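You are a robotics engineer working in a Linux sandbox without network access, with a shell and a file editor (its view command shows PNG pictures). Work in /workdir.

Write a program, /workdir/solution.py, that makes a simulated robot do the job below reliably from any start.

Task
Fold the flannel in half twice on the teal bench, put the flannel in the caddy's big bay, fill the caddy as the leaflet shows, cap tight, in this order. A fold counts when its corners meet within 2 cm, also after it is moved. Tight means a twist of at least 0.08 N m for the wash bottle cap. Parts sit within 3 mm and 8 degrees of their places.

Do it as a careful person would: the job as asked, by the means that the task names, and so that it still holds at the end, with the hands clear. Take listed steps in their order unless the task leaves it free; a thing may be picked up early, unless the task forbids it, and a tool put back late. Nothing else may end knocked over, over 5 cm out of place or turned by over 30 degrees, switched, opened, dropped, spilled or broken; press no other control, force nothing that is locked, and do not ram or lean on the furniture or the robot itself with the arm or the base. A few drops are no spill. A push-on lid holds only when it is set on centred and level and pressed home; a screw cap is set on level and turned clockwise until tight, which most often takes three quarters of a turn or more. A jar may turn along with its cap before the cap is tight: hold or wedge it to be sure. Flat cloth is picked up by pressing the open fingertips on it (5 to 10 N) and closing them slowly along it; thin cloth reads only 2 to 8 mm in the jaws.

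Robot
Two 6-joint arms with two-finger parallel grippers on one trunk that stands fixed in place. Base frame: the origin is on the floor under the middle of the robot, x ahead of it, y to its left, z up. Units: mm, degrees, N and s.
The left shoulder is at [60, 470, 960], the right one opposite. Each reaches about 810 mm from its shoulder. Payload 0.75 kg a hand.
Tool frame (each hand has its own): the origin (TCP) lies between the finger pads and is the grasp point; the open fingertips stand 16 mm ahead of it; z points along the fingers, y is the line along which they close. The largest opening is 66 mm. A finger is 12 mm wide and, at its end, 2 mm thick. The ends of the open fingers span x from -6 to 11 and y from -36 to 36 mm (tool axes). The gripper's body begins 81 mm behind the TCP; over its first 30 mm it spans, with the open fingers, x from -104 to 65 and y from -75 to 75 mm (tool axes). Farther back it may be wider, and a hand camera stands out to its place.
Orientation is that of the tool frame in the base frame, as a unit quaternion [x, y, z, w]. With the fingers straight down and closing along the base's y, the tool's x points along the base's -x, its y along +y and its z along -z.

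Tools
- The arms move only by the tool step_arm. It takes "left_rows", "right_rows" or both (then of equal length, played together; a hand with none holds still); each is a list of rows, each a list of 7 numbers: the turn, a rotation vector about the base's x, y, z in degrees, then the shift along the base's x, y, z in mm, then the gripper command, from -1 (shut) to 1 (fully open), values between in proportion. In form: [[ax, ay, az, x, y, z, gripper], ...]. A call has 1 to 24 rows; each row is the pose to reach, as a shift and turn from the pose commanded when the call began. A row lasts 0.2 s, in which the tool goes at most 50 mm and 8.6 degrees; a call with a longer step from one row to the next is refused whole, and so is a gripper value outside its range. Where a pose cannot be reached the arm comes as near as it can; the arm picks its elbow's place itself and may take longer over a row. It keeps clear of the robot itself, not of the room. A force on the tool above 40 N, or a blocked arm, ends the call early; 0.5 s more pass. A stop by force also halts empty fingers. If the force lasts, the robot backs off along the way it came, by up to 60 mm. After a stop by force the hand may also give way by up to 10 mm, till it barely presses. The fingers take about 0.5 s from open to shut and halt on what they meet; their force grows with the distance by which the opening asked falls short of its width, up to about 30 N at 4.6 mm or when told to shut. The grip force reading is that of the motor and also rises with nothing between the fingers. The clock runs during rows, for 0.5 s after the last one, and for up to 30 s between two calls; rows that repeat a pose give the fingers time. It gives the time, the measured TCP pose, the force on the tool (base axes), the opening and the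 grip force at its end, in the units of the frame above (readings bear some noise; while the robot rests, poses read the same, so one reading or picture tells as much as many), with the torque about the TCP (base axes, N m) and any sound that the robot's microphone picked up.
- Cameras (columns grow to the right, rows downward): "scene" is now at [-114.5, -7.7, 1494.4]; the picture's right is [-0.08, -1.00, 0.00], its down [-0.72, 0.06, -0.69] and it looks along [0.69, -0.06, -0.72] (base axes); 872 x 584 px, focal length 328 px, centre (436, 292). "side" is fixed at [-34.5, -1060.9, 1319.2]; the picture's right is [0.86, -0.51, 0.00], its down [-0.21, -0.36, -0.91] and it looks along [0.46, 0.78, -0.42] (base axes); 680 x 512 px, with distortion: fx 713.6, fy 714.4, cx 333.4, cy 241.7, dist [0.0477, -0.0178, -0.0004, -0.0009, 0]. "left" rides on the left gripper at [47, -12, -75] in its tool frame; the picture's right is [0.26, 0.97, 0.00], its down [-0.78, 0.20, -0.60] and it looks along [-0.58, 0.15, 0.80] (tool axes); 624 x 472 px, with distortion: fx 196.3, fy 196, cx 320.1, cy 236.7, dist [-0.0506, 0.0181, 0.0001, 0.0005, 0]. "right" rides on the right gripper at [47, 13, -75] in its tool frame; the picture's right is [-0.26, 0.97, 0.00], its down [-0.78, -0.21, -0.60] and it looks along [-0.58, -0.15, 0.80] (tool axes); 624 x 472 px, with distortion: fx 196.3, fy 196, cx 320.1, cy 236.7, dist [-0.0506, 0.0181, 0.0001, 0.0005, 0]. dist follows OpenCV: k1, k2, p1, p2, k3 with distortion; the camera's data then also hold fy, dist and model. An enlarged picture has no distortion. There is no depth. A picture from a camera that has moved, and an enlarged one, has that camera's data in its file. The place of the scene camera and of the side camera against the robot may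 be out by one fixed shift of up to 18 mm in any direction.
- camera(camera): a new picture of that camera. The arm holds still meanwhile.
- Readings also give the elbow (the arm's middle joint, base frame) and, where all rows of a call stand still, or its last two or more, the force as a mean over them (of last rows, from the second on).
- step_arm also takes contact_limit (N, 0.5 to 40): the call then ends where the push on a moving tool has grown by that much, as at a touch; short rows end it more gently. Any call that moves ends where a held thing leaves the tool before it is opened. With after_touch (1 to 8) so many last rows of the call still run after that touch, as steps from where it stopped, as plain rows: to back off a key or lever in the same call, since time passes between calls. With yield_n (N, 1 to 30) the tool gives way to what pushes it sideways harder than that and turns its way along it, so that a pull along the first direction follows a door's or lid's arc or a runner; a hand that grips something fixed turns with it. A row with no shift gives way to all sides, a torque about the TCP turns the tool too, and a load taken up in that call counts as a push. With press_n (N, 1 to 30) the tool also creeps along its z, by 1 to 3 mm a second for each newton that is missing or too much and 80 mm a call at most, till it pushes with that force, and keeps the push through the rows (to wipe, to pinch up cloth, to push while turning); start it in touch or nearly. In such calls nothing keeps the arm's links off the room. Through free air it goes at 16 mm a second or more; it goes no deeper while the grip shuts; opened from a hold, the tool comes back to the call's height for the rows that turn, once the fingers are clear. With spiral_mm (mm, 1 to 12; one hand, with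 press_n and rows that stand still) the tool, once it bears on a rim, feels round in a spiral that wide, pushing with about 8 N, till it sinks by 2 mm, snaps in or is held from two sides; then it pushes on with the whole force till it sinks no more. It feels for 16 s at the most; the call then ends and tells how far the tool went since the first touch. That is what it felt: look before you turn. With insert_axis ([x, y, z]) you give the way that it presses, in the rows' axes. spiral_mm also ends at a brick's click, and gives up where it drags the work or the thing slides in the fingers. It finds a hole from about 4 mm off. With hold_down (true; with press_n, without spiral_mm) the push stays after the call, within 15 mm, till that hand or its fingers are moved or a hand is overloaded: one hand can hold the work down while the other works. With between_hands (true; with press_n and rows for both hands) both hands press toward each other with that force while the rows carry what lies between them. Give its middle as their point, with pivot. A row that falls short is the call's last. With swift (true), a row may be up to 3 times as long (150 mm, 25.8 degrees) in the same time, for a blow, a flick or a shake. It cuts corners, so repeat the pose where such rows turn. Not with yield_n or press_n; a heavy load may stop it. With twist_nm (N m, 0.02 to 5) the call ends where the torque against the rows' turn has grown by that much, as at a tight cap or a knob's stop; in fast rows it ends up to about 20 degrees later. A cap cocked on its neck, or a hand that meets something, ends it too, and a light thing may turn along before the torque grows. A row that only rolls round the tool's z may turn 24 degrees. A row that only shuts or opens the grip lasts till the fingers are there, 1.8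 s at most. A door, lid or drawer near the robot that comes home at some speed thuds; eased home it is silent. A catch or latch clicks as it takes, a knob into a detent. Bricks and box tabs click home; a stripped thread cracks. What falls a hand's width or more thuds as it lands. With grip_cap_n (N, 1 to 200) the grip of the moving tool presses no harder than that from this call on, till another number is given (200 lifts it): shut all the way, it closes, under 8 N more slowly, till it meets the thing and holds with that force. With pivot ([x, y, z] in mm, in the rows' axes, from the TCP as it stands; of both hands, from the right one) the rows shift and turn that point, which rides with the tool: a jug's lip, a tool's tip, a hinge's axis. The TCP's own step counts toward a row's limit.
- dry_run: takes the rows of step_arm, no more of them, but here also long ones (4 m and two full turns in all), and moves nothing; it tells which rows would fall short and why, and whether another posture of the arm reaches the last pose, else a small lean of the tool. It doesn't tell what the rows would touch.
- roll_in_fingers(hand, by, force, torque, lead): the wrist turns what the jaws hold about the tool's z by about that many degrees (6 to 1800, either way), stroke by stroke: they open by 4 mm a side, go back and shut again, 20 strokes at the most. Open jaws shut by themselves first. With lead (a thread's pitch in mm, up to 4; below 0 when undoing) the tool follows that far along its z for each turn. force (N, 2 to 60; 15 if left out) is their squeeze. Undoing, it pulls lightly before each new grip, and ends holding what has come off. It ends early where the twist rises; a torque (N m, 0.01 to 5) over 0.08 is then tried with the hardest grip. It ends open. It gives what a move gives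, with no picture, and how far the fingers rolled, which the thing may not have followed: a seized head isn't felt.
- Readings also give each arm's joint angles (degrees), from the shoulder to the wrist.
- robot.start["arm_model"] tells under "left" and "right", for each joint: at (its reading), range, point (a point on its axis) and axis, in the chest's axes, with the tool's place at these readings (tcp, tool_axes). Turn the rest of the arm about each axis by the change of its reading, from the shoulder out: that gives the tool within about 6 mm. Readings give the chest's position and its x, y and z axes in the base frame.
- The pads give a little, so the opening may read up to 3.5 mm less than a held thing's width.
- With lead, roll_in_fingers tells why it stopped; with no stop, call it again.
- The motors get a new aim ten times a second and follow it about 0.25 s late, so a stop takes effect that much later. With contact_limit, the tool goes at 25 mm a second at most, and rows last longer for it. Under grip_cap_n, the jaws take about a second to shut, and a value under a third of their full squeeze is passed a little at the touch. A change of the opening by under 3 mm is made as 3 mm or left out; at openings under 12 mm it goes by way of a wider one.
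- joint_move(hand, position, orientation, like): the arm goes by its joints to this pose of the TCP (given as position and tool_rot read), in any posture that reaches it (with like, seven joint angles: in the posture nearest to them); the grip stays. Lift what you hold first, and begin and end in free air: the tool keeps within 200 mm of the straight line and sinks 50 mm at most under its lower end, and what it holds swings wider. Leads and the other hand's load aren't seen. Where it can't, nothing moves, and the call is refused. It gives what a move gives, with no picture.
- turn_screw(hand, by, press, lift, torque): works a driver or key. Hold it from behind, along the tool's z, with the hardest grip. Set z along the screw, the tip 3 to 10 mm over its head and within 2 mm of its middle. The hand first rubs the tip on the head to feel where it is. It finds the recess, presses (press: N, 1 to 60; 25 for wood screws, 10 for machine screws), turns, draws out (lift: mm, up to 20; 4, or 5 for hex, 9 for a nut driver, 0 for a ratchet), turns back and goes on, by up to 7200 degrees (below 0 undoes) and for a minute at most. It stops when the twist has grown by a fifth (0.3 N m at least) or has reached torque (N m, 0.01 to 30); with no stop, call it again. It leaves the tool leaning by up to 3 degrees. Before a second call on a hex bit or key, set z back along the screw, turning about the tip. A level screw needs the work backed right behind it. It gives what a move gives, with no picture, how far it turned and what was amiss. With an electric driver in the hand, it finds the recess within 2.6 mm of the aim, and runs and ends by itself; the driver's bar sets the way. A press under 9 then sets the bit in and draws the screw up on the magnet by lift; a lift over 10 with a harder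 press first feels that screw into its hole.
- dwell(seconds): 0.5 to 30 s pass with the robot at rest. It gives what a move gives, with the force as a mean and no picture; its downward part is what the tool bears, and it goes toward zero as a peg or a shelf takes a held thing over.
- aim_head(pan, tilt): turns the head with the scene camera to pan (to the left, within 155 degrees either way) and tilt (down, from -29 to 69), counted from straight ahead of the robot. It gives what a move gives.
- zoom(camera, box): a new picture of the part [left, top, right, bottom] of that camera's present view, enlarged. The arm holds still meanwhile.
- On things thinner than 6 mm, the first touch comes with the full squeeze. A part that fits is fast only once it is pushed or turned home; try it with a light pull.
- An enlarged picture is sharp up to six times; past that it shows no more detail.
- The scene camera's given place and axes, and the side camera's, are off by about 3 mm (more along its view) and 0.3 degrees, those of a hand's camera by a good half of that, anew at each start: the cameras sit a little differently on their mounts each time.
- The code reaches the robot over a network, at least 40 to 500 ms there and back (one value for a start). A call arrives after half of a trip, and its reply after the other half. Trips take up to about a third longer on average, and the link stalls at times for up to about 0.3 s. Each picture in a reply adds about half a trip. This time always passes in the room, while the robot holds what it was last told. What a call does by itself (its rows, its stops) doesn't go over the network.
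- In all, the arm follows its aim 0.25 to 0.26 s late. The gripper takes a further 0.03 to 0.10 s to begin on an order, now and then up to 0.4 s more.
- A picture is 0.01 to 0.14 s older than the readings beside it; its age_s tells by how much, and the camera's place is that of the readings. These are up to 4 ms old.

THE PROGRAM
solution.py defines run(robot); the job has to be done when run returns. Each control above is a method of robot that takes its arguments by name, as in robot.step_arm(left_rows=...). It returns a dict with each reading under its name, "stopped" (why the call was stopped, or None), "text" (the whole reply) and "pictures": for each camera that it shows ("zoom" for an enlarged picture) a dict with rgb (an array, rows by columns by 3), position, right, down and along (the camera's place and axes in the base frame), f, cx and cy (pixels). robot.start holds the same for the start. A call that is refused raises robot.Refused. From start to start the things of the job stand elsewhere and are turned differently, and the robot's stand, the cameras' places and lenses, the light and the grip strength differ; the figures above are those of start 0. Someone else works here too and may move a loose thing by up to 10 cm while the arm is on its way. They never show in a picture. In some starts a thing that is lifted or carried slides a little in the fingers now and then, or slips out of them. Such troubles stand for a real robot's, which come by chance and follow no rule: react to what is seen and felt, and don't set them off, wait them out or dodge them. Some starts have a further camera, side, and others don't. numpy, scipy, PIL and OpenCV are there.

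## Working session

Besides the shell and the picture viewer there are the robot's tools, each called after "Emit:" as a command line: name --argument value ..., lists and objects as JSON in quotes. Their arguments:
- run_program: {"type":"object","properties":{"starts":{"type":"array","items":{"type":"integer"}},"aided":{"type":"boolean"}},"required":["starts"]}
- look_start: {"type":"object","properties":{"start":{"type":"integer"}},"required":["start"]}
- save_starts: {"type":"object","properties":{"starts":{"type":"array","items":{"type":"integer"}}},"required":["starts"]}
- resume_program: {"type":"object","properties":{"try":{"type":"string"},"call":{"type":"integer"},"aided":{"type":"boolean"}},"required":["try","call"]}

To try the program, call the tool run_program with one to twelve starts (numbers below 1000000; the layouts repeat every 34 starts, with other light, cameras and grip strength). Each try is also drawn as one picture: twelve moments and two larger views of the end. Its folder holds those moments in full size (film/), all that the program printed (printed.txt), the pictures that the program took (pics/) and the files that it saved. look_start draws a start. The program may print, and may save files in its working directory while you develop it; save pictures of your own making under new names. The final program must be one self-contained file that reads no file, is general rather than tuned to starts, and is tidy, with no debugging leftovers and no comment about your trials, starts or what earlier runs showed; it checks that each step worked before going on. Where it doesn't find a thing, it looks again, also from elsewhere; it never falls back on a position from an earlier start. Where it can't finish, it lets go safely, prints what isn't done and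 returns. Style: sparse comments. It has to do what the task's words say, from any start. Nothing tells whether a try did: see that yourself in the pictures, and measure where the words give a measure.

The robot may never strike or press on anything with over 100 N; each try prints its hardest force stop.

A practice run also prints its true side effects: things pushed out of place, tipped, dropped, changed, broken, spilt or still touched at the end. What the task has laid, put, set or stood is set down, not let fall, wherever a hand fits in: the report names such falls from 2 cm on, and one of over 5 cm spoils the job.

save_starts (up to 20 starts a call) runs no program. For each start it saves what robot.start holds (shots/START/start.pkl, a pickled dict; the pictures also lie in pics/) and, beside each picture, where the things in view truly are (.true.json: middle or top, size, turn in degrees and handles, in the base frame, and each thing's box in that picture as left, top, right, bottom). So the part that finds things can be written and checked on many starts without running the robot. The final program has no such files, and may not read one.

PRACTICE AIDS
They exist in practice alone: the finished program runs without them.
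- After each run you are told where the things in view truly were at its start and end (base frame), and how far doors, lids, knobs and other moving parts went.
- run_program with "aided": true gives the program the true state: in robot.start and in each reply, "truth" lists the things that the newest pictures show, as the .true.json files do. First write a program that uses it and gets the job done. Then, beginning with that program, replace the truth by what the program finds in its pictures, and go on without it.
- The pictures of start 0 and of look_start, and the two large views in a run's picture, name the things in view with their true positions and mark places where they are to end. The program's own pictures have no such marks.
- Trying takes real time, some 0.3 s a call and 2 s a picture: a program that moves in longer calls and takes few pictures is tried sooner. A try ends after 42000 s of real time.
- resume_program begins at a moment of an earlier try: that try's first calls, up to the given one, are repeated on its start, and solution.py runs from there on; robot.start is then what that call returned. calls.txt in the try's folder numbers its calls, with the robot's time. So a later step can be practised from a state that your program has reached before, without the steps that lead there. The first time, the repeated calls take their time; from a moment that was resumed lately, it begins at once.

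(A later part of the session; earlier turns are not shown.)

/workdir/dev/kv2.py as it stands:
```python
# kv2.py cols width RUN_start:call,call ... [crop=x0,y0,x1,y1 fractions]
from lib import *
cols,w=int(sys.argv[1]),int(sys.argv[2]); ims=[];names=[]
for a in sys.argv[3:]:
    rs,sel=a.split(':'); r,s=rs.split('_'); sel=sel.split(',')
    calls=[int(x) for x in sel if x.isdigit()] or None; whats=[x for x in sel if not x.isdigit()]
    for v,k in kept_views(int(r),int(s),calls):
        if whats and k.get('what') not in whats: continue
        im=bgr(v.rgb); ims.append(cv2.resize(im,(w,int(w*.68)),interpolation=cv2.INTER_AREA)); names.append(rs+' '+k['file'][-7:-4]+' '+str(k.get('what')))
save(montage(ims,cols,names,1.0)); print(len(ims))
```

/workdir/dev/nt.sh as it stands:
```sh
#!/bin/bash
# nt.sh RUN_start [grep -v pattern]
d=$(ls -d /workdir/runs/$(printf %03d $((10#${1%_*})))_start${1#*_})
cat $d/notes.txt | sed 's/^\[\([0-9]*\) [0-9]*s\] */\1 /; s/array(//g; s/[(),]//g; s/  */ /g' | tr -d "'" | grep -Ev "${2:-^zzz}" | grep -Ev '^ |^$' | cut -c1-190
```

```bash
cd /workdir && ls src dev exp && wc -l src/*.py
```

```text
dev:
ba.pkl
ba.py
cad.py
calls.py
cc.py
corners.py
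cw.py
dips.py
dry.py
ed.py
em.py
em2.py
fits.py
fl0.py
fl1.py
fl2.py
fl3.py
fs.py
geo0.py
harness.py
hem.py
hh.py
kin0.py
kv.py
kv2.py
lay.py
leaf.py
lib.py
nose.py
nt.sh
ov.py
p0.py
p1.py
p2.py
p3.py
p4.py
p5.py
p6.py
p7.py
p8.py
p9.py
pinpath.py
q2.py
q3.py
q4.py
q5.py
red.py
red2.py
red3.py
red4.py
rest.py
stiff.py
sum.py
t1.py
t2.py
t3.py
t4.py
t5.py
t53.py
t6.py
t_hide.py
top.py
x.py
zc.py

exp:
all.py
c1.py
c10.py
c2.py
c3.py
c4.py
c5.py
c6.py
c7.py
c8.py
c9.py
cal.py
common.py
e1.py
e2.py
e3.py
f1.py
f2.py
f3.py
f4.py
f5.py
f6.py
f7.py
f8.py
f9.py
g1.py
g2.py
h1.py
m1.py
m2.py
m3.py
m4.py
m5.py
m6.py
m6_base.py
m7.py
m7_base.py
p1.py
p2.py
p3.py
parts.py
q1.py
q2.py
q3.py
q4.py
q5.py
q6.py
q7.py
r1.py
r2.py
r3.py
r4.py
r5.py
r6.py
s1.py
st.py
t1.py
t2.py
t3.py
v1.py
v2.py
v3.py
v4.py
w1.py
w2.py
w3.py
x1.py
x2.py
x3.py
x4.py
y1.py
y2.py
y3.py
y4.py

src:
a_geom.py
b_arm.py
c_fit.py
d_shapes.py
e_room.py
f_flannel.py
m_bench.py
p_parts.py
q_fold.py
y_job.py
z_main.py
   242 src/a_geom.py
   330 src/b_arm.py
   224 src/c_fit.py
   196 src/d_shapes.py
    82 src/e_room.py
    59 src/f_flannel.py
   111 src/m_bench.py
   426 src/p_parts.py
   371 src/q_fold.py
    31 src/y_job.py
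     3 src/z_main.py
  2075 total
```

```bash
cd /workdir && cat dev/harness.py dev/fs.py exp/f9.py && cat src/b_arm.py
```

```text
# ---- dev harness (never in the final file)
import pickle, time, base64, zlib, traceback
np.set_printoptions(linewidth=200, suppress=True, precision=2)
_NOTES = []
class Logged:
    def __init__(s, robot, first=0):
        s._r = robot; s.n = first; s.start = robot.start; s.Refused = robot.Refused; s.log = [(first, 'start', {}, s._slim(robot.start))]
        s.truth = {}; s._truth(robot.start); s.clock = robot.start.get('clock', 0)
    def _truth(s, r):
        t = r.get('truth')
        if t: s.last_truth = t
    def _slim(s, r):
        r = dict(r); r['pictures'] = {k: {a: b for a, b in p.items() if a != 'rgb'} for k, p in (r.get('pictures') or {}).items()}
        return r
    def __getattr__(s, name):
        f = getattr(s._r, name)
        def call(**kw):
            r = f(**kw); s.n += 1; s.log.append((s.n, name, kw, s._slim(r))); s._truth(r); s.clock = r.get('clock', s.clock)
            if r.get('stopped'): note('STOP', r['stopped'])
            if 'heard' in r.get('text', ''): note('SOUND', [l for l in r['text'].split('\n') if 'heard' in l])
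            return r
        return call
_ROBOT = [None]
def note(*a):
    r = _ROBOT[0]
    line = ('[%d %.0fs] ' % (r.n, r.clock) if r else '') + ' '.join(('%.2f' % x) if isinstance(x, float) else str(x) for x in a)
    _NOTES.append(line)
    if r is None: print(line)
    else:
        with open('notes.txt', 'a') as f: f.write(line + '\n')
KEPT = ('Part', 'Solid', 'Pattern')
def _plain(o):
    if isinstance(o, View): return ('__view__', {k: v for k, v in o.__dict__.items() if k not in ('rgb', 'hidden')})
    if type(o).__name__ in KEPT: return ('__obj__', type(o).__name__, _plain(o.__dict__))
    if isinstance(o, dict): return {k: _plain(v) for k, v in o.items() if k not in ('robot', 'pictures', 'dev_at')}
    if type(o) in (list, tuple): return type(o)(_plain(v) for v in o)
    if type(o).__name__ == 'Arm': return ('__arm__', o.side)
    return o
def checkpoint(job, name):
    if _ROBOT[0] is None: return
    st = dict(call=job.robot.n, job=_plain(job.__dict__), left=_plain(job.left.__dict__), right=_plain(job.right.__dict__))
    pickle.dump(st, open('ck_%s.pkl' % name, 'wb')); note('CHECKPOINT', name)
def restore(robot, st):
    job = Job.__new__(Job); arms = {side: Arm.__new__(Arm) for side in ('left', 'right')}
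    def back(o):
        if type(o) is tuple and len(o) > 1 and isinstance(o[0], str):
            if o[0] == '__arm__': return arms[o[1]]
            if o[0] == '__view__':
                v = View.__new__(View); v.__dict__.update(o[1]); v.hidden = np.zeros(v.size[::-1].astype(int), bool); return v
            if o[0] == '__obj__':
                c = globals()[o[1]]; v = c.__new__(c); v.__dict__.update(back(o[2])); return v
        if isinstance(o, dict): return {k: back(v) for k, v in o.items()}
        if type(o) in (list, tuple): return type(o)(back(v) for v in o)
        return o
    for side, a in arms.items(): a.adrift = False; a.push = 0.0; a.__dict__.update(back(st[side])); a.robot = robot; a.limits[2, 0] = 19 * DEG
    job.__dict__.update(back(st['job'])); job.robot = robot
    job.__dict__.setdefault('area', job.caddy[:3, 3].copy())
    if isinstance(job.leaflet, Solid): job.leaflet = inv(job.leaflet.back) @ pose((-87, 0, 0))
    job.__dict__.setdefault('load', None)
    job.__dict__.setdefault('parts', [Part(name) for name in KINDS for _ in range(2 if name == 'adapter' else 1)])
    job.__dict__.setdefault('pattern', None); job.hands = job.left, job.right
    for p in job.parts: p.__dict__.setdefault('upset', False)
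    return job
def keep(name, **things):
    pickle.dump(_plain(things), open('%s.pkl' % name, 'wb'))
def keep_view(view, **more):
    if _ROBOT[0] is None: return
    d = dict(view.__dict__); d['hidden'] = zlib.compress(np.packbits(d['hidden']).tobytes()); d['jpg'] = cv2.imencode('.png', d.pop('rgb'))[1]
    pickle.dump(dict(view=('__view__', d), truth=_ROBOT[0].__dict__.get('last_truth'), **_plain(more)), open('view_%03d.pkl' % _ROBOT[0].n, 'wb'))
def true_thing(robot, name):
    return [t for t in robot.__dict__.get('last_truth', []) if t['name'] == name]
def run(robot):
    st = pickle.loads(zlib.decompress(base64.b64decode(STATE))) if STATE else None
    robot = Logged(robot, st['call'] if st else 0); _ROBOT[0] = robot; t0 = time.time()
    try:
        experiment(restore(robot, st) if st else Job(robot))
    except Exception:
        note(traceback.format_exc()); print(traceback.format_exc()[-150:])
    note('END wall', time.time() - t0, 'cpu', time.process_time())
    pickle.dump(robot.log, open('log.pkl', 'wb'))
def tip_height(arm):
    return min(apply(arm.T, (x, y * arm.width / 2, TIP))[2] for x in (-2, 10) for y in (-1, 1)) - BENCH
def cloth_note(job, view, what, **more):
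    keep_view(view, what=what, **more)
    f = true_thing(job.robot, 'flannel'); c = true_thing(job.robot, 'record care caddy')
    if c: job.off = np.r_[job.caddy[:2, 3] - c[0]['centre'][:2], 0]
    if not f: return
    P = np.array(f[0]['own_corners']) + getattr(job, 'off', 0) - UP * BENCH
    D = np.linalg.norm(P[:, None] - P[None], axis=2)
    note('   TRUE', what, np.round(P).astype(int).tolist(), 'top', f[0]['top_z'] - BENCH, 'AB %.0f DC %.0f max %.0f' % (D[0, 3], D[1, 2], D.max()))
def _stopped(self, *a):
    Exception.__init__(self, *a); note('STOPPED', *a)
Stopped.__init__ = _stopped
"""fs.py RUN_start ...: compact fold summary"""
from lib import *
import re,ast
for spec in sys.argv[1:]:
    r,s=spec.split('_'); d=run_dir(int(r),int(s)); out=['== '+spec]
    for l in open(d+'/notes.txt'):
        l=l.strip(); n=re.match(r'\[(\d+) \S+\] *(.*)',l)
        if not n: continue
        c,t=n.groups()
        m=re.match(r'TRUE (\w+) (\[\[.*\]\]) top (\S+)',t)
        if m:
            A,D,C,B=P=np.array(ast.literal_eval(m[2])); f=lambda v:'(%d,%d,%d)'%tuple(v)
            if m[1] in('gathered','pinched'): out.append('%s %.0f/%.0f'%(m[1][0],*((norm(A-D),norm(B-C)) if norm(A-B)<100 else (norm(A-B),norm(D-C)))))
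            elif norm(A-B)<100 and norm(A-D)<120 or m[1]=='lifted' and norm(A-B)<100 and norm(A-D)<200: out.append('\n  %s %s B%s C%s D%s top%.0f max%.0f'%(c,m[1],f(B-A),f(C-A),f(D-A),float(m[3]),np.linalg.norm(P[:,None]-P[None],axis=2).max()))
            elif norm(A-B)<100: out.append('\n  %s %s B-A%s C-D%s top%.0f'%(c,m[1],f(B-A),f(C-D),float(m[3])))
        elif t.startswith(('line','ridge','raised')): out.append(t.replace('left','L').replace('right','R').replace('line ','').replace('ridge ','w').replace('raised ','h'))
        elif t.startswith(('towed','slid')): out.append(t[:4])
        elif t.startswith(('STOPPED','TROUBLE')): out.append('!'+t[:70])
    print(' '.join(out))
def experiment(job):
    steps = job.steps()
    job.do(steps[job.caddy is not None:2])
# ---------------------------------------------------------------- arms

JOINTS = [0, 1, 3, 4, 5, 6]
LINKS, REACH = 606.0, 597.0
WRIST = 200.0
TIP = 16.0
OPEN = 66.0
STIFFNESS = vec(250e3, 500e3, 400e3, 60e3, 150e3, 20e3)
# Unknowns of an arm: joint zeros, foot shift and turn, camera mount shift and turn, sag.
DOUBT = np.r_[[2 * DEG] * 6, 11, 11, 5, [0.35 * DEG] * 3, [0.5] * 3, [0.25 * DEG] * 3, [0.3 * DEG] * 2]


class Arm:
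    """One arm, moved in the bench's frame. It learns how its readings differ from where it truly is."""

    def __init__(self, robot, side):
        self.robot, self.side, self.reply = robot, side, robot.start
        model = robot.start["arm_model"][side]
        chest = np.array(robot.start["chest position"], float)
        self.home = np.radians(model["at"])[JOINTS]
        self.limits = np.radians(model["range"])[JOINTS]
        self.limits[2, 0] = 19 * DEG
        self.points = np.array(model["point"], float)[JOINTS] + chest
        self.axes = unit(np.array(model["axis"], float)[JOINTS])
        self.tool = pose(np.array(model["tcp"]) + chest, square_up(np.array(model["tool_axes"]).T))
        self.shoulder = self.points[1]
        self.error = np.zeros(len(DOUBT))
        self.error_cov = np.diag(DOUBT ** 2)
        self.sightings = []
        self.grip = 1.0
        self.take(robot.start)
        self.wide = View(robot.start["pictures"][side])
        self.mounts, self.lenses = [inv(self.read) @ self.wide.told], []
        self.lens = self.mounts[0]
        self.find_fingers(self.wide)
        self.rest()

    def _chain(self, q):
        R, t = np.eye(3), np.zeros(3)
        points, axes = np.zeros((6, 3)), np.zeros((6, 3))
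        for j in range(6):
            points[j], axes[j] = R @ self.points[j] + t, R @ self.axes[j]
            turn = rot(axes[j] * (q[j] - self.home[j]))
            R, t = turn @ R, turn @ (t - points[j]) + points[j]
        T = pose(t, R) @ self.tool
        return T, np.r_[np.cross(axes, T[:3, 3] - points).T, axes.T], points

    def _true(self, q, error=None):
        e = self.error if error is None else error
        T, J, points = self._chain(q)
        out = [norm((points[4] - points[j])[:2]) / 500 for j in (1, 2)]
        T, J, _ = self._chain(q + e[:6] + np.r_[0, e[18:20] * out, 0, 0, 0])
        foot = pose(self.shoulder + e[6:9], rot(e[9:12])) @ pose(-self.shoulder)
        return foot @ T, J

    def _solve(self, T, q, forward):
        """The joint angles, on from q, that come nearest to this pose."""
        (low, high), tried = self.limits.T, []
        for _ in range(30):
            now, J = forward(q)[:2]
            miss = gap(T, now) * vec(1, 1, 1, 200, 200, 200)
            tried.append((norm(miss), q))
            if norm(miss) < 0.01:
                break
            J = J * vec(1, 1, 1, 200, 200, 200)[:, None]
            for _ in range(3):
                step = np.linalg.solve(J.T @ J + 4 * np.eye(6), J.T @ miss)
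                blocked = (q <= low) & (step < 0) | (q >= high) & (step > 0)
                if not blocked.any():
                    break
                J[:, blocked] = 0
            q = np.clip(q + step * 0.4 / max(np.abs(step).max(), 0.4), low, high)
        return min(tried, key=lambda pair: pair[0])[1]

    def take(self, reply):
        self.reply = reply
        x, y, z, w = unit(self.value("tool_rot"))
        R = rot(unit(vec(x, y, z)) * 2 * np.arctan2(norm(vec(x, y, z)), w))
        self.read = pose(self.value("position"), R)
        self.q = self._solve(self.read, np.radians(self.value("joint angles"))[JOINTS], self._chain)

    def value(self, name):
        return np.array(self.reply[f"{self.side}_{name}"], float)

    @property
    def T(self):
        return self._true(self.q)[0] @ inv(self._chain(self.q)[0]) @ self.read

    @property
    def facing(self):
        return facing_of(self.aim)

    @property
    def roll(self):
        return wrap(self.facing - self.bearing(self.aim[:3, 3]))

    @property
    def width(self):
        return float(self.value("width"))

    def stretch(self, T):
        """How far beyond reach this tool pose lies (negative: within). Low down, the shoulder's range shortens it."""
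        to = apply(T, (0, 0, -WRIST)) - self.shoulder - self.error[6:9]
        kink = 77.2 * DEG - self.limits[1, 1] - self.error[1] - np.arcsin(to[2] / norm(to))
        return norm(to) - min(REACH, LINKS * np.cos(max(kink, 0)))

    def bend(self, T):
        """By how many degrees the wrist is bent in this tool pose: in all, and downward."""
        to = apply(T, (0, 0, -WRIST)) - self.shoulder
        rise = np.arcsin(to[2] / norm(to)) - np.arccos(min(norm(to) / LINKS, 1))
        along, under = (T[:3, 2] @ (toward(heading(to)) * np.cos(a) + UP * np.sin(a)) for a in (rise, rise - np.pi / 2))
        return np.degrees(np.arccos(along)), np.degrees(np.arctan2(under, along))

    def bearing(self, p):
        return heading(np.asarray(p)[:2] - self.shoulder[:2])

    # Seeing

    def _camera(self, q, error):
        return self._true(q, error)[0] @ self.lens @ pose(error[12:15], rot(error[15:18]))

    def _camera_slopes(self, q):
        T = self._camera(q, self.error)
        return T, np.stack([gap(self._camera(q, self.error + d), T) / d.sum()
                            for d in np.diag(DOUBT * 0.01)], 1)

    def camera_cov(self):
        H = self._camera_slopes(self.q)[1]
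        return H @ self.error_cov @ H.T + spread(0.5, 0.15)

    def placed(self, view):
        view.tool = self.T
        view.T = view.tool @ self.lens @ pose(self.error[12:15], rot(self.error[15:18]))
        return view

    def look(self, around=None):
        """A picture from the hand, enlarged about these points if any are given."""
        if around is None:
            picture = self.robot.camera(camera=self.side)["pictures"][self.side]
        else:
            box = self.placed(copy.copy(self.wide)).box_about(around)
            picture = self.robot.zoom(camera=self.side, box=box)["pictures"]["zoom"]
        view = View(picture)
        self.mounts = self.mounts[-30:] + [inv(self.read) @ view.told]
        self.read = view.told @ inv(mean_pose(self.mounts))
        self.q = self._solve(self.read, self.q, self._chain)
        self.placed(view)
        for side in (-1, 1):
            for part in FINGER:
                view.hide(apply(view.tool, (part + vec(0, self.width / 2, 0)) * vec(1, side, 1)))
        return view

    def find_fingers(self, view):
        lens = fit_fingers(view, mean_pose(self.mounts), self.width)
        if lens is not None:
            self.lenses.append(lens)
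            self.lens = mean_pose(self.lenses)

    def learn(self, camera, cov):
        """Takes in that the camera, at the present joint readings, truly stands at this pose."""
        self.sightings.append((self.q.copy(), camera, np.linalg.inv(cov + spread(0.3, 0.08))))
        for _ in range(3):
            A, b = np.diag(DOUBT ** -2), -self.error / DOUBT ** 2
            for q, seen, weight in self.sightings:
                T, H = self._camera_slopes(q)
                miss = gap(seen, T)
                weight = weight / (1 + (miss @ weight @ miss / 60 if _ else 0))
                A, b = A + H.T @ weight @ H, b + H.T @ weight @ miss
            self.error_cov = np.linalg.inv(A)
            self.error = self.error + self.error_cov @ b
        self.aim = self._true(self.goal)[0]

    # Moving

    def _lead(self, q):
        """How far each joint's command has to lead it: by its sag, by its friction on the side it moves to,
        and by what it gives under the tool's downward push."""
        T, J, points = self._chain(q)
        out = norm(((T[:3, 3] + points[4]) / 2 - self.shoulder)[:2])
        low = vec(-0.32, 0.1 - 0.0042 * out, -0.92, -0.04, -0.17, -0.2)
        high = vec(0.3, 0.28 - 0.0014 * out, -0.14, 0.08, 0.12, 0.25)
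        return ((high + low) + self.trend * (high - low)) / 2 * DEG + self.bias - self.push * J[2] / STIFFNESS

    def rest(self):
        """Takes the arm to be held just where it is, as it is after a stop."""
        self.trend, self.bias, self.push, self.adrift = np.zeros(6), np.zeros(6), 0.0, True
        self.command, self.aim, self.goal = self._chain(self.q + self._lead(self.q))[0], self.T, self.q

    def sync(self):
        """In free air: sets the commanded pose outright, if a stop has left it unknown, and bends a straight elbow."""
        if not self.adrift:
            return
        self.rest()
        T = self.commands([self.raised(self.aim, -99)])[0]
        half = rotvec_of(T[:3, :3]) / 2
        quaternion = np.r_[unit(half) * np.sin(norm(half)), np.cos(norm(half))]
        try:
            self.take(self.robot.joint_move(hand=self.side, position=T[:3, 3].tolist(), orientation=quaternion.tolist(),
                                             like=self.value("joint angles").tolist()))
        except self.robot.Refused:
            return self.rest()
        self.command, self.aim, self.goal, self.adrift = T, self.T, self.q, False

    def commands(self, path, trim=False):
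        """The commands that take the tool along these poses. With trim, the last move's miss is made up for."""
        q, commands = self.q, []
        if path[-1][2, 3] > self.aim[2, 3] + 8:
            self.push = 0.0
        for T in path:
            goal = self._solve(T, q, self._true)
            trend = np.clip(self.trend + (goal - q) / (0.08 * DEG), -1, 1)
            if trim and not commands:
                gain = np.where(trend * self.trend > 0, 1.0, 0.55) * vec(0.7, 0.7, 0.65, 0.45, 0.45, 0.45)
                self.bias = np.clip(self.bias + gain * (self.goal - q), -1.5 * DEG, 1.5 * DEG)
            self.bias = self.bias * np.exp(-np.abs(goal - q).max() / (40 * DEG))
            q, self.trend = goal, trend
            commands.append(self.holding(q))
        self.aim, self.goal = path[-1], q
        return commands

    def holding(self, q):
        aim = q + self._lead(q)
        aim[2] = max(aim[2], 15 * DEG)
        return self._chain(aim)[0]

    def follow(self, path, width=None, trim=False, **options):
        """Plays tool poses, one a row."""
        play({self: (self.commands(path, trim), self.grip_for(width))}, **options)

    def grip_for(self, width):
        return self.grip if width is None else np.clip(np.asarray(width) / 33 - 1, -1, 1)

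    def go(self, *stops, **options):
        go({self: stops}, **options)

    def raised(self, T, height):
        """T lifted to at least this height over the bench, and drawn in if it has to be."""
        T = shifted(T, UP * max(BENCH + height - T[2, 3], 0))
        while self.stretch(T) > 0:
            T = shifted(T, -2 * toward(self.bearing(T[:3, 3])))
        return T

    def arc(self, start, end, step=130.0):
        """Poses from start to end on an arc about the shoulder, so as to stay within reach and not wind the wrist up."""
        def unswung(T):
            way = self.bearing(T[:3, 3])
            turn = rot(UP * -way * DEG)
            roll = wrap(facing_of(T) - way)
            return vec(way, roll), pose(turn @ (T[:3, 3] - self.shoulder), rot(UP * -roll * DEG) @ turn @ T[:3, :3])

        (a, A), (b, B) = unswung(start), unswung(end)
        count = int(max(norm(end[:3, 3] - start[:3, 3]), 3 * abs(b - a)[1], 200 * norm(gap(B, A)[3:])) / step) + 1
        poses = []
        for s in np.linspace(0, 1, count + 1):
            (way, roll), T = (a + (b - a) * s) * DEG, nudged(A, gap(B, A) * s)
            poses.append(self.raised(pose(self.shoulder + rot(UP * way) @ T[:3, 3], rot(UP * (way + roll)) @ T[:3, :3]), -99))
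        return poses[:-1] + [end]

    def swing(self, T, speed=230.0, **options):
        self.go(*self.arc(self.aim, T)[1:], speed=speed, **options)

    def settle(self, T, point=(0, 0, 0), within=0.8, depth=1.2, turn=1.0, tries=6):
        """Corrects the pose until this point of the tool lies so near to where T would have it."""
        for left in range(tries, -1, -1):
            now = self.T
            miss, twist = apply(T, point) - apply(now, point), gap(T, now)[3:]
            near = norm(miss[:2]) <= within and abs(miss[2]) <= depth and norm(twist) <= turn * DEG
            note('   settle', miss, twist / DEG)  #dev
            if near or not left:
                return near
            R = rot(twist * np.clip(2 * norm(twist) / (turn * DEG) - 1, 0, 1)) @ now[:3, :3]
            miss[2] *= np.clip(2 * abs(miss[2]) / depth - 1, 0, 1)
            goal = pose(apply(now, point) + miss - R @ np.asarray(point, float), R)
            self.follow([goal], trim=True)

    def set_width(self, width, rows=1, **options):
        set_widths([self], width, rows, **options)


def play(moves, **options):
    """Sends commanded poses and grips, the same number for each arm."""
    arms = list(moves)
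    count = len(moves[arms[0]][0])
    rows = {arm: [] for arm in arms}
    last = {arm: arm.command for arm in arms}
    for k in range(count):
        steps = {arm: gap(moves[arm][0][k], last[arm]) for arm in arms}
        parts = int(max(max(norm(d[:3]) / 49, norm(d[3:]) / (8.4 * DEG)) for d in steps.values())) + 1
        for arm in arms:
            grip = np.broadcast_to(moves[arm][1], count)[k]
            rows[arm] += [(nudged(last[arm], steps[arm] * (i + 1) / parts), grip) for i in range(parts)]
            last[arm] = moves[arm][0][k]
    for first in range(0, len(rows[arms[0]]), 24):
        call = {}
        for arm in arms:
            batch = [(gap(T, arm.command), grip) for T, grip in rows[arm][first:first + 24]]
            call[f"{arm.side}_rows"] = [[float(v) for v in (*np.degrees(d[3:]), *d[:3], grip)] for d, grip in batch]
        reply = arms[0].robot.step_arm(**call, **options)
        stop = reply["stopped"] or next((name for name in reply if "out of reach" in name), None)
        for arm in arms:
            arm.take(reply)
            arm.command, arm.grip = rows[arm][first:first + 24][-1]
            if norm(gap(arm.command, arm.read) * vec(1, 1, 1, 200, 200, 200)) > 70:
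                stop = stop or f"the {arm.side} hand did not get there"
        if stop:
            for arm in arms:
                arm.rest()
            raise Stopped(stop)


def go(stops, speed=200.0, width=None, trim=False, **options):
    """Moves each arm in straight lines through its tool poses, in step, easing out at the last."""
    paths = {arm: [arm.aim] for arm in stops}
    legs = list(zip(*stops.values()))
    for leg in legs:
        steps = {arm: gap(T, paths[arm][-1]) for arm, T in zip(stops, leg)}
        shift, turn = (max(norm(d[part]) for d in steps.values()) for part in (slice(3), slice(3, 6)))
        count = int(max(shift / (0.2 * speed), turn / (min(7.5, speed / 15) * DEG))) + 1
        shares = np.arange(1, count + 1) / count
        if leg is legs[-1] and max(shift, 200 * turn) / count > 10:
            shares = np.r_[shares[:-1], 1 - 0.4 / count, 1 - 0.12 / count, 1 - 0.02 / count, 1]
        for arm, path in paths.items():
            path += [nudged(path[-1], steps[arm] * s) for s in shares]
    play({arm: (arm.commands(path[1:], trim), arm.grip_for(width)) for arm, path in paths.items()}, **options)


def set_widths(arms, width, rows=1, **options):
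    """Moves the fingers, over so many rows, with the arms still."""
    play({arm: ([arm.command] * rows, np.linspace(arm.grip, arm.grip_for(width), rows + 1)[1:])
          for arm in arms}, **options)
```

```bash
cd /workdir/dev && ./nt.sh 119_start5 'xxxx' | tail -32 | cut -c1-260; python3 kv2.py 4 440 119_start5:ridge,pinched 119_start24:ridge,pinched
```

```text
ls: cannot access '/workdir/runs/119_startstart5': No such file or directory
cat: /notes.txt: No such file or directory
Traceback (most recent call last):
  File "/workdir/dev/kv2.py", line 7, in <module>
    for v,k in kept_views(int(r),int(s),calls):
                                 ~~~^^^
ValueError: invalid literal for int() with base 10: 'start5'
```

```bash
cd /workdir/dev && ./nt.sh 119_5 'xxxx' | grep -E '^\[?(8[2-9]|9[0-9])' | cut -c1-230; ./nt.sh 119_24 'xxxx' | grep -E '^\[?(8[9]|9[0-9])' | cut -c1-230; python3 kv2.py 4 440 119_5:90-97 119_24:93-100 || cat kv2.py
```

```text
82 outline [[325.0 96.0] [336.0 -51.0] [640.0 -22.0] [623.0 126.0]] [311.56 153.01] 5.54
82 TRUE flannel [[628 127 3] [327 97 2] [325 94 1] [626 116 1]] top 15.00 AB 11 DC 4 max 305
82 CHECKPOINT placed2
86 line left 2.25
87 line right -1.50
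89 press [left 1.8 push 22.0 f 14.5 [-2.5 3. ] right -1.2 push 22.0 f 11.7 [-1.9 -1. ]]
90 press [left 1.6 push 29.5 f 15.0 [-2.3 3.3] right -1.2 push 32.3 f 17.6 [-4.4 -1.9]]
91 press [left 1.6 push 36.5 f 19.0 [-1.2 0.8]]
91 tips [left [1.55 2.62 1.38] right [-1.46 -0.9 -0.51]]
93 TRUE pinched [[609 124 1] [347 78 2] [335 74 1] [621 105 1]] top 20.00 AB 22 DC 13 max 288
94 ridge left 2.20 [-41.2 43.5]
95 ridge right 3.10 [-34.3 38.7]
97 TRUE lifted [[493 107 25] [462 78 30] [479 51 4] [497 64 1]] top 180.00 AB 49 DC 41 max 61
89 line left 1.75
90 line right -1.75
92 press [left 0.9 push 22.0 f 11.7 [-2.7 3.8] right -0.4 push 22.0 f 14.4 [-6.1 -7.7]]
93 press [left 0.9 push 32.3 f 14.0 [-3. 2.6] right -0.4 push 29.6 f 18.6 [-4.4 -5.9]]
94 press [left 0.8 push 40.3 f 21.0 [-3.2 3.6]]
94 tips [left [0.6 1. 0.47] right [-0.53 -0.75 0.28]]
96 TRUE pinched [[512 222 3] [245 194 2] [244 190 1] [511 211 1]] top 22.00 AB 11 DC 4 max 270
97 ridge left 4.00 [-42.2 44.7]
98 ridge right 3.40 [None None]
# kv2.py cols width RUN_start:call,call ... [crop=x0,y0,x1,y1 fractions]
from lib import *
cols,w=int(sys.argv[1]),int(sys.argv[2]); ims=[];names=[]
for a in sys.argv[3:]:
    rs,sel=a.split(':'); r,s=rs.split('_'); sel=sel.split(',')
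    calls=[int(x) for x in sel if x.isdigit()] or None; whats=[x for x in sel if not x.isdigit()]
    for v,k in kept_views(int(r),int(s),calls):
        if whats and k.get('what') not in whats: continue
        im=bgr(v.rgb); ims.append(cv2.resize(im,(w,int(w*.68)),interpolation=cv2.INTER_AREA)); names.append(rs+' '+k['file'][-7:-4]+' '+str(k.get('what')))
save(montage(ims,cols,names,1.0)); print(len(ims))Traceback (most recent call last):
  File "/workdir/dev/kv2.py", line 10, in <module>
    save(montage(ims,cols,names,1.0)); print(len(ims))
         ~~~~~~~^^^^^^^^^^^^^^^^^^^^
  File "/workdir/tools_m.py", line 3, in montage
    h=max(i.shape[0] for i in ims); w=max(i.shape[1] for i in ims)
ValueError: max() iterable argument is empty
```

```bash
cd /workdir/dev && python3 kv2.py 3 560 119_5:93,94,95 119_24:96,97,98
```

```text
6
```

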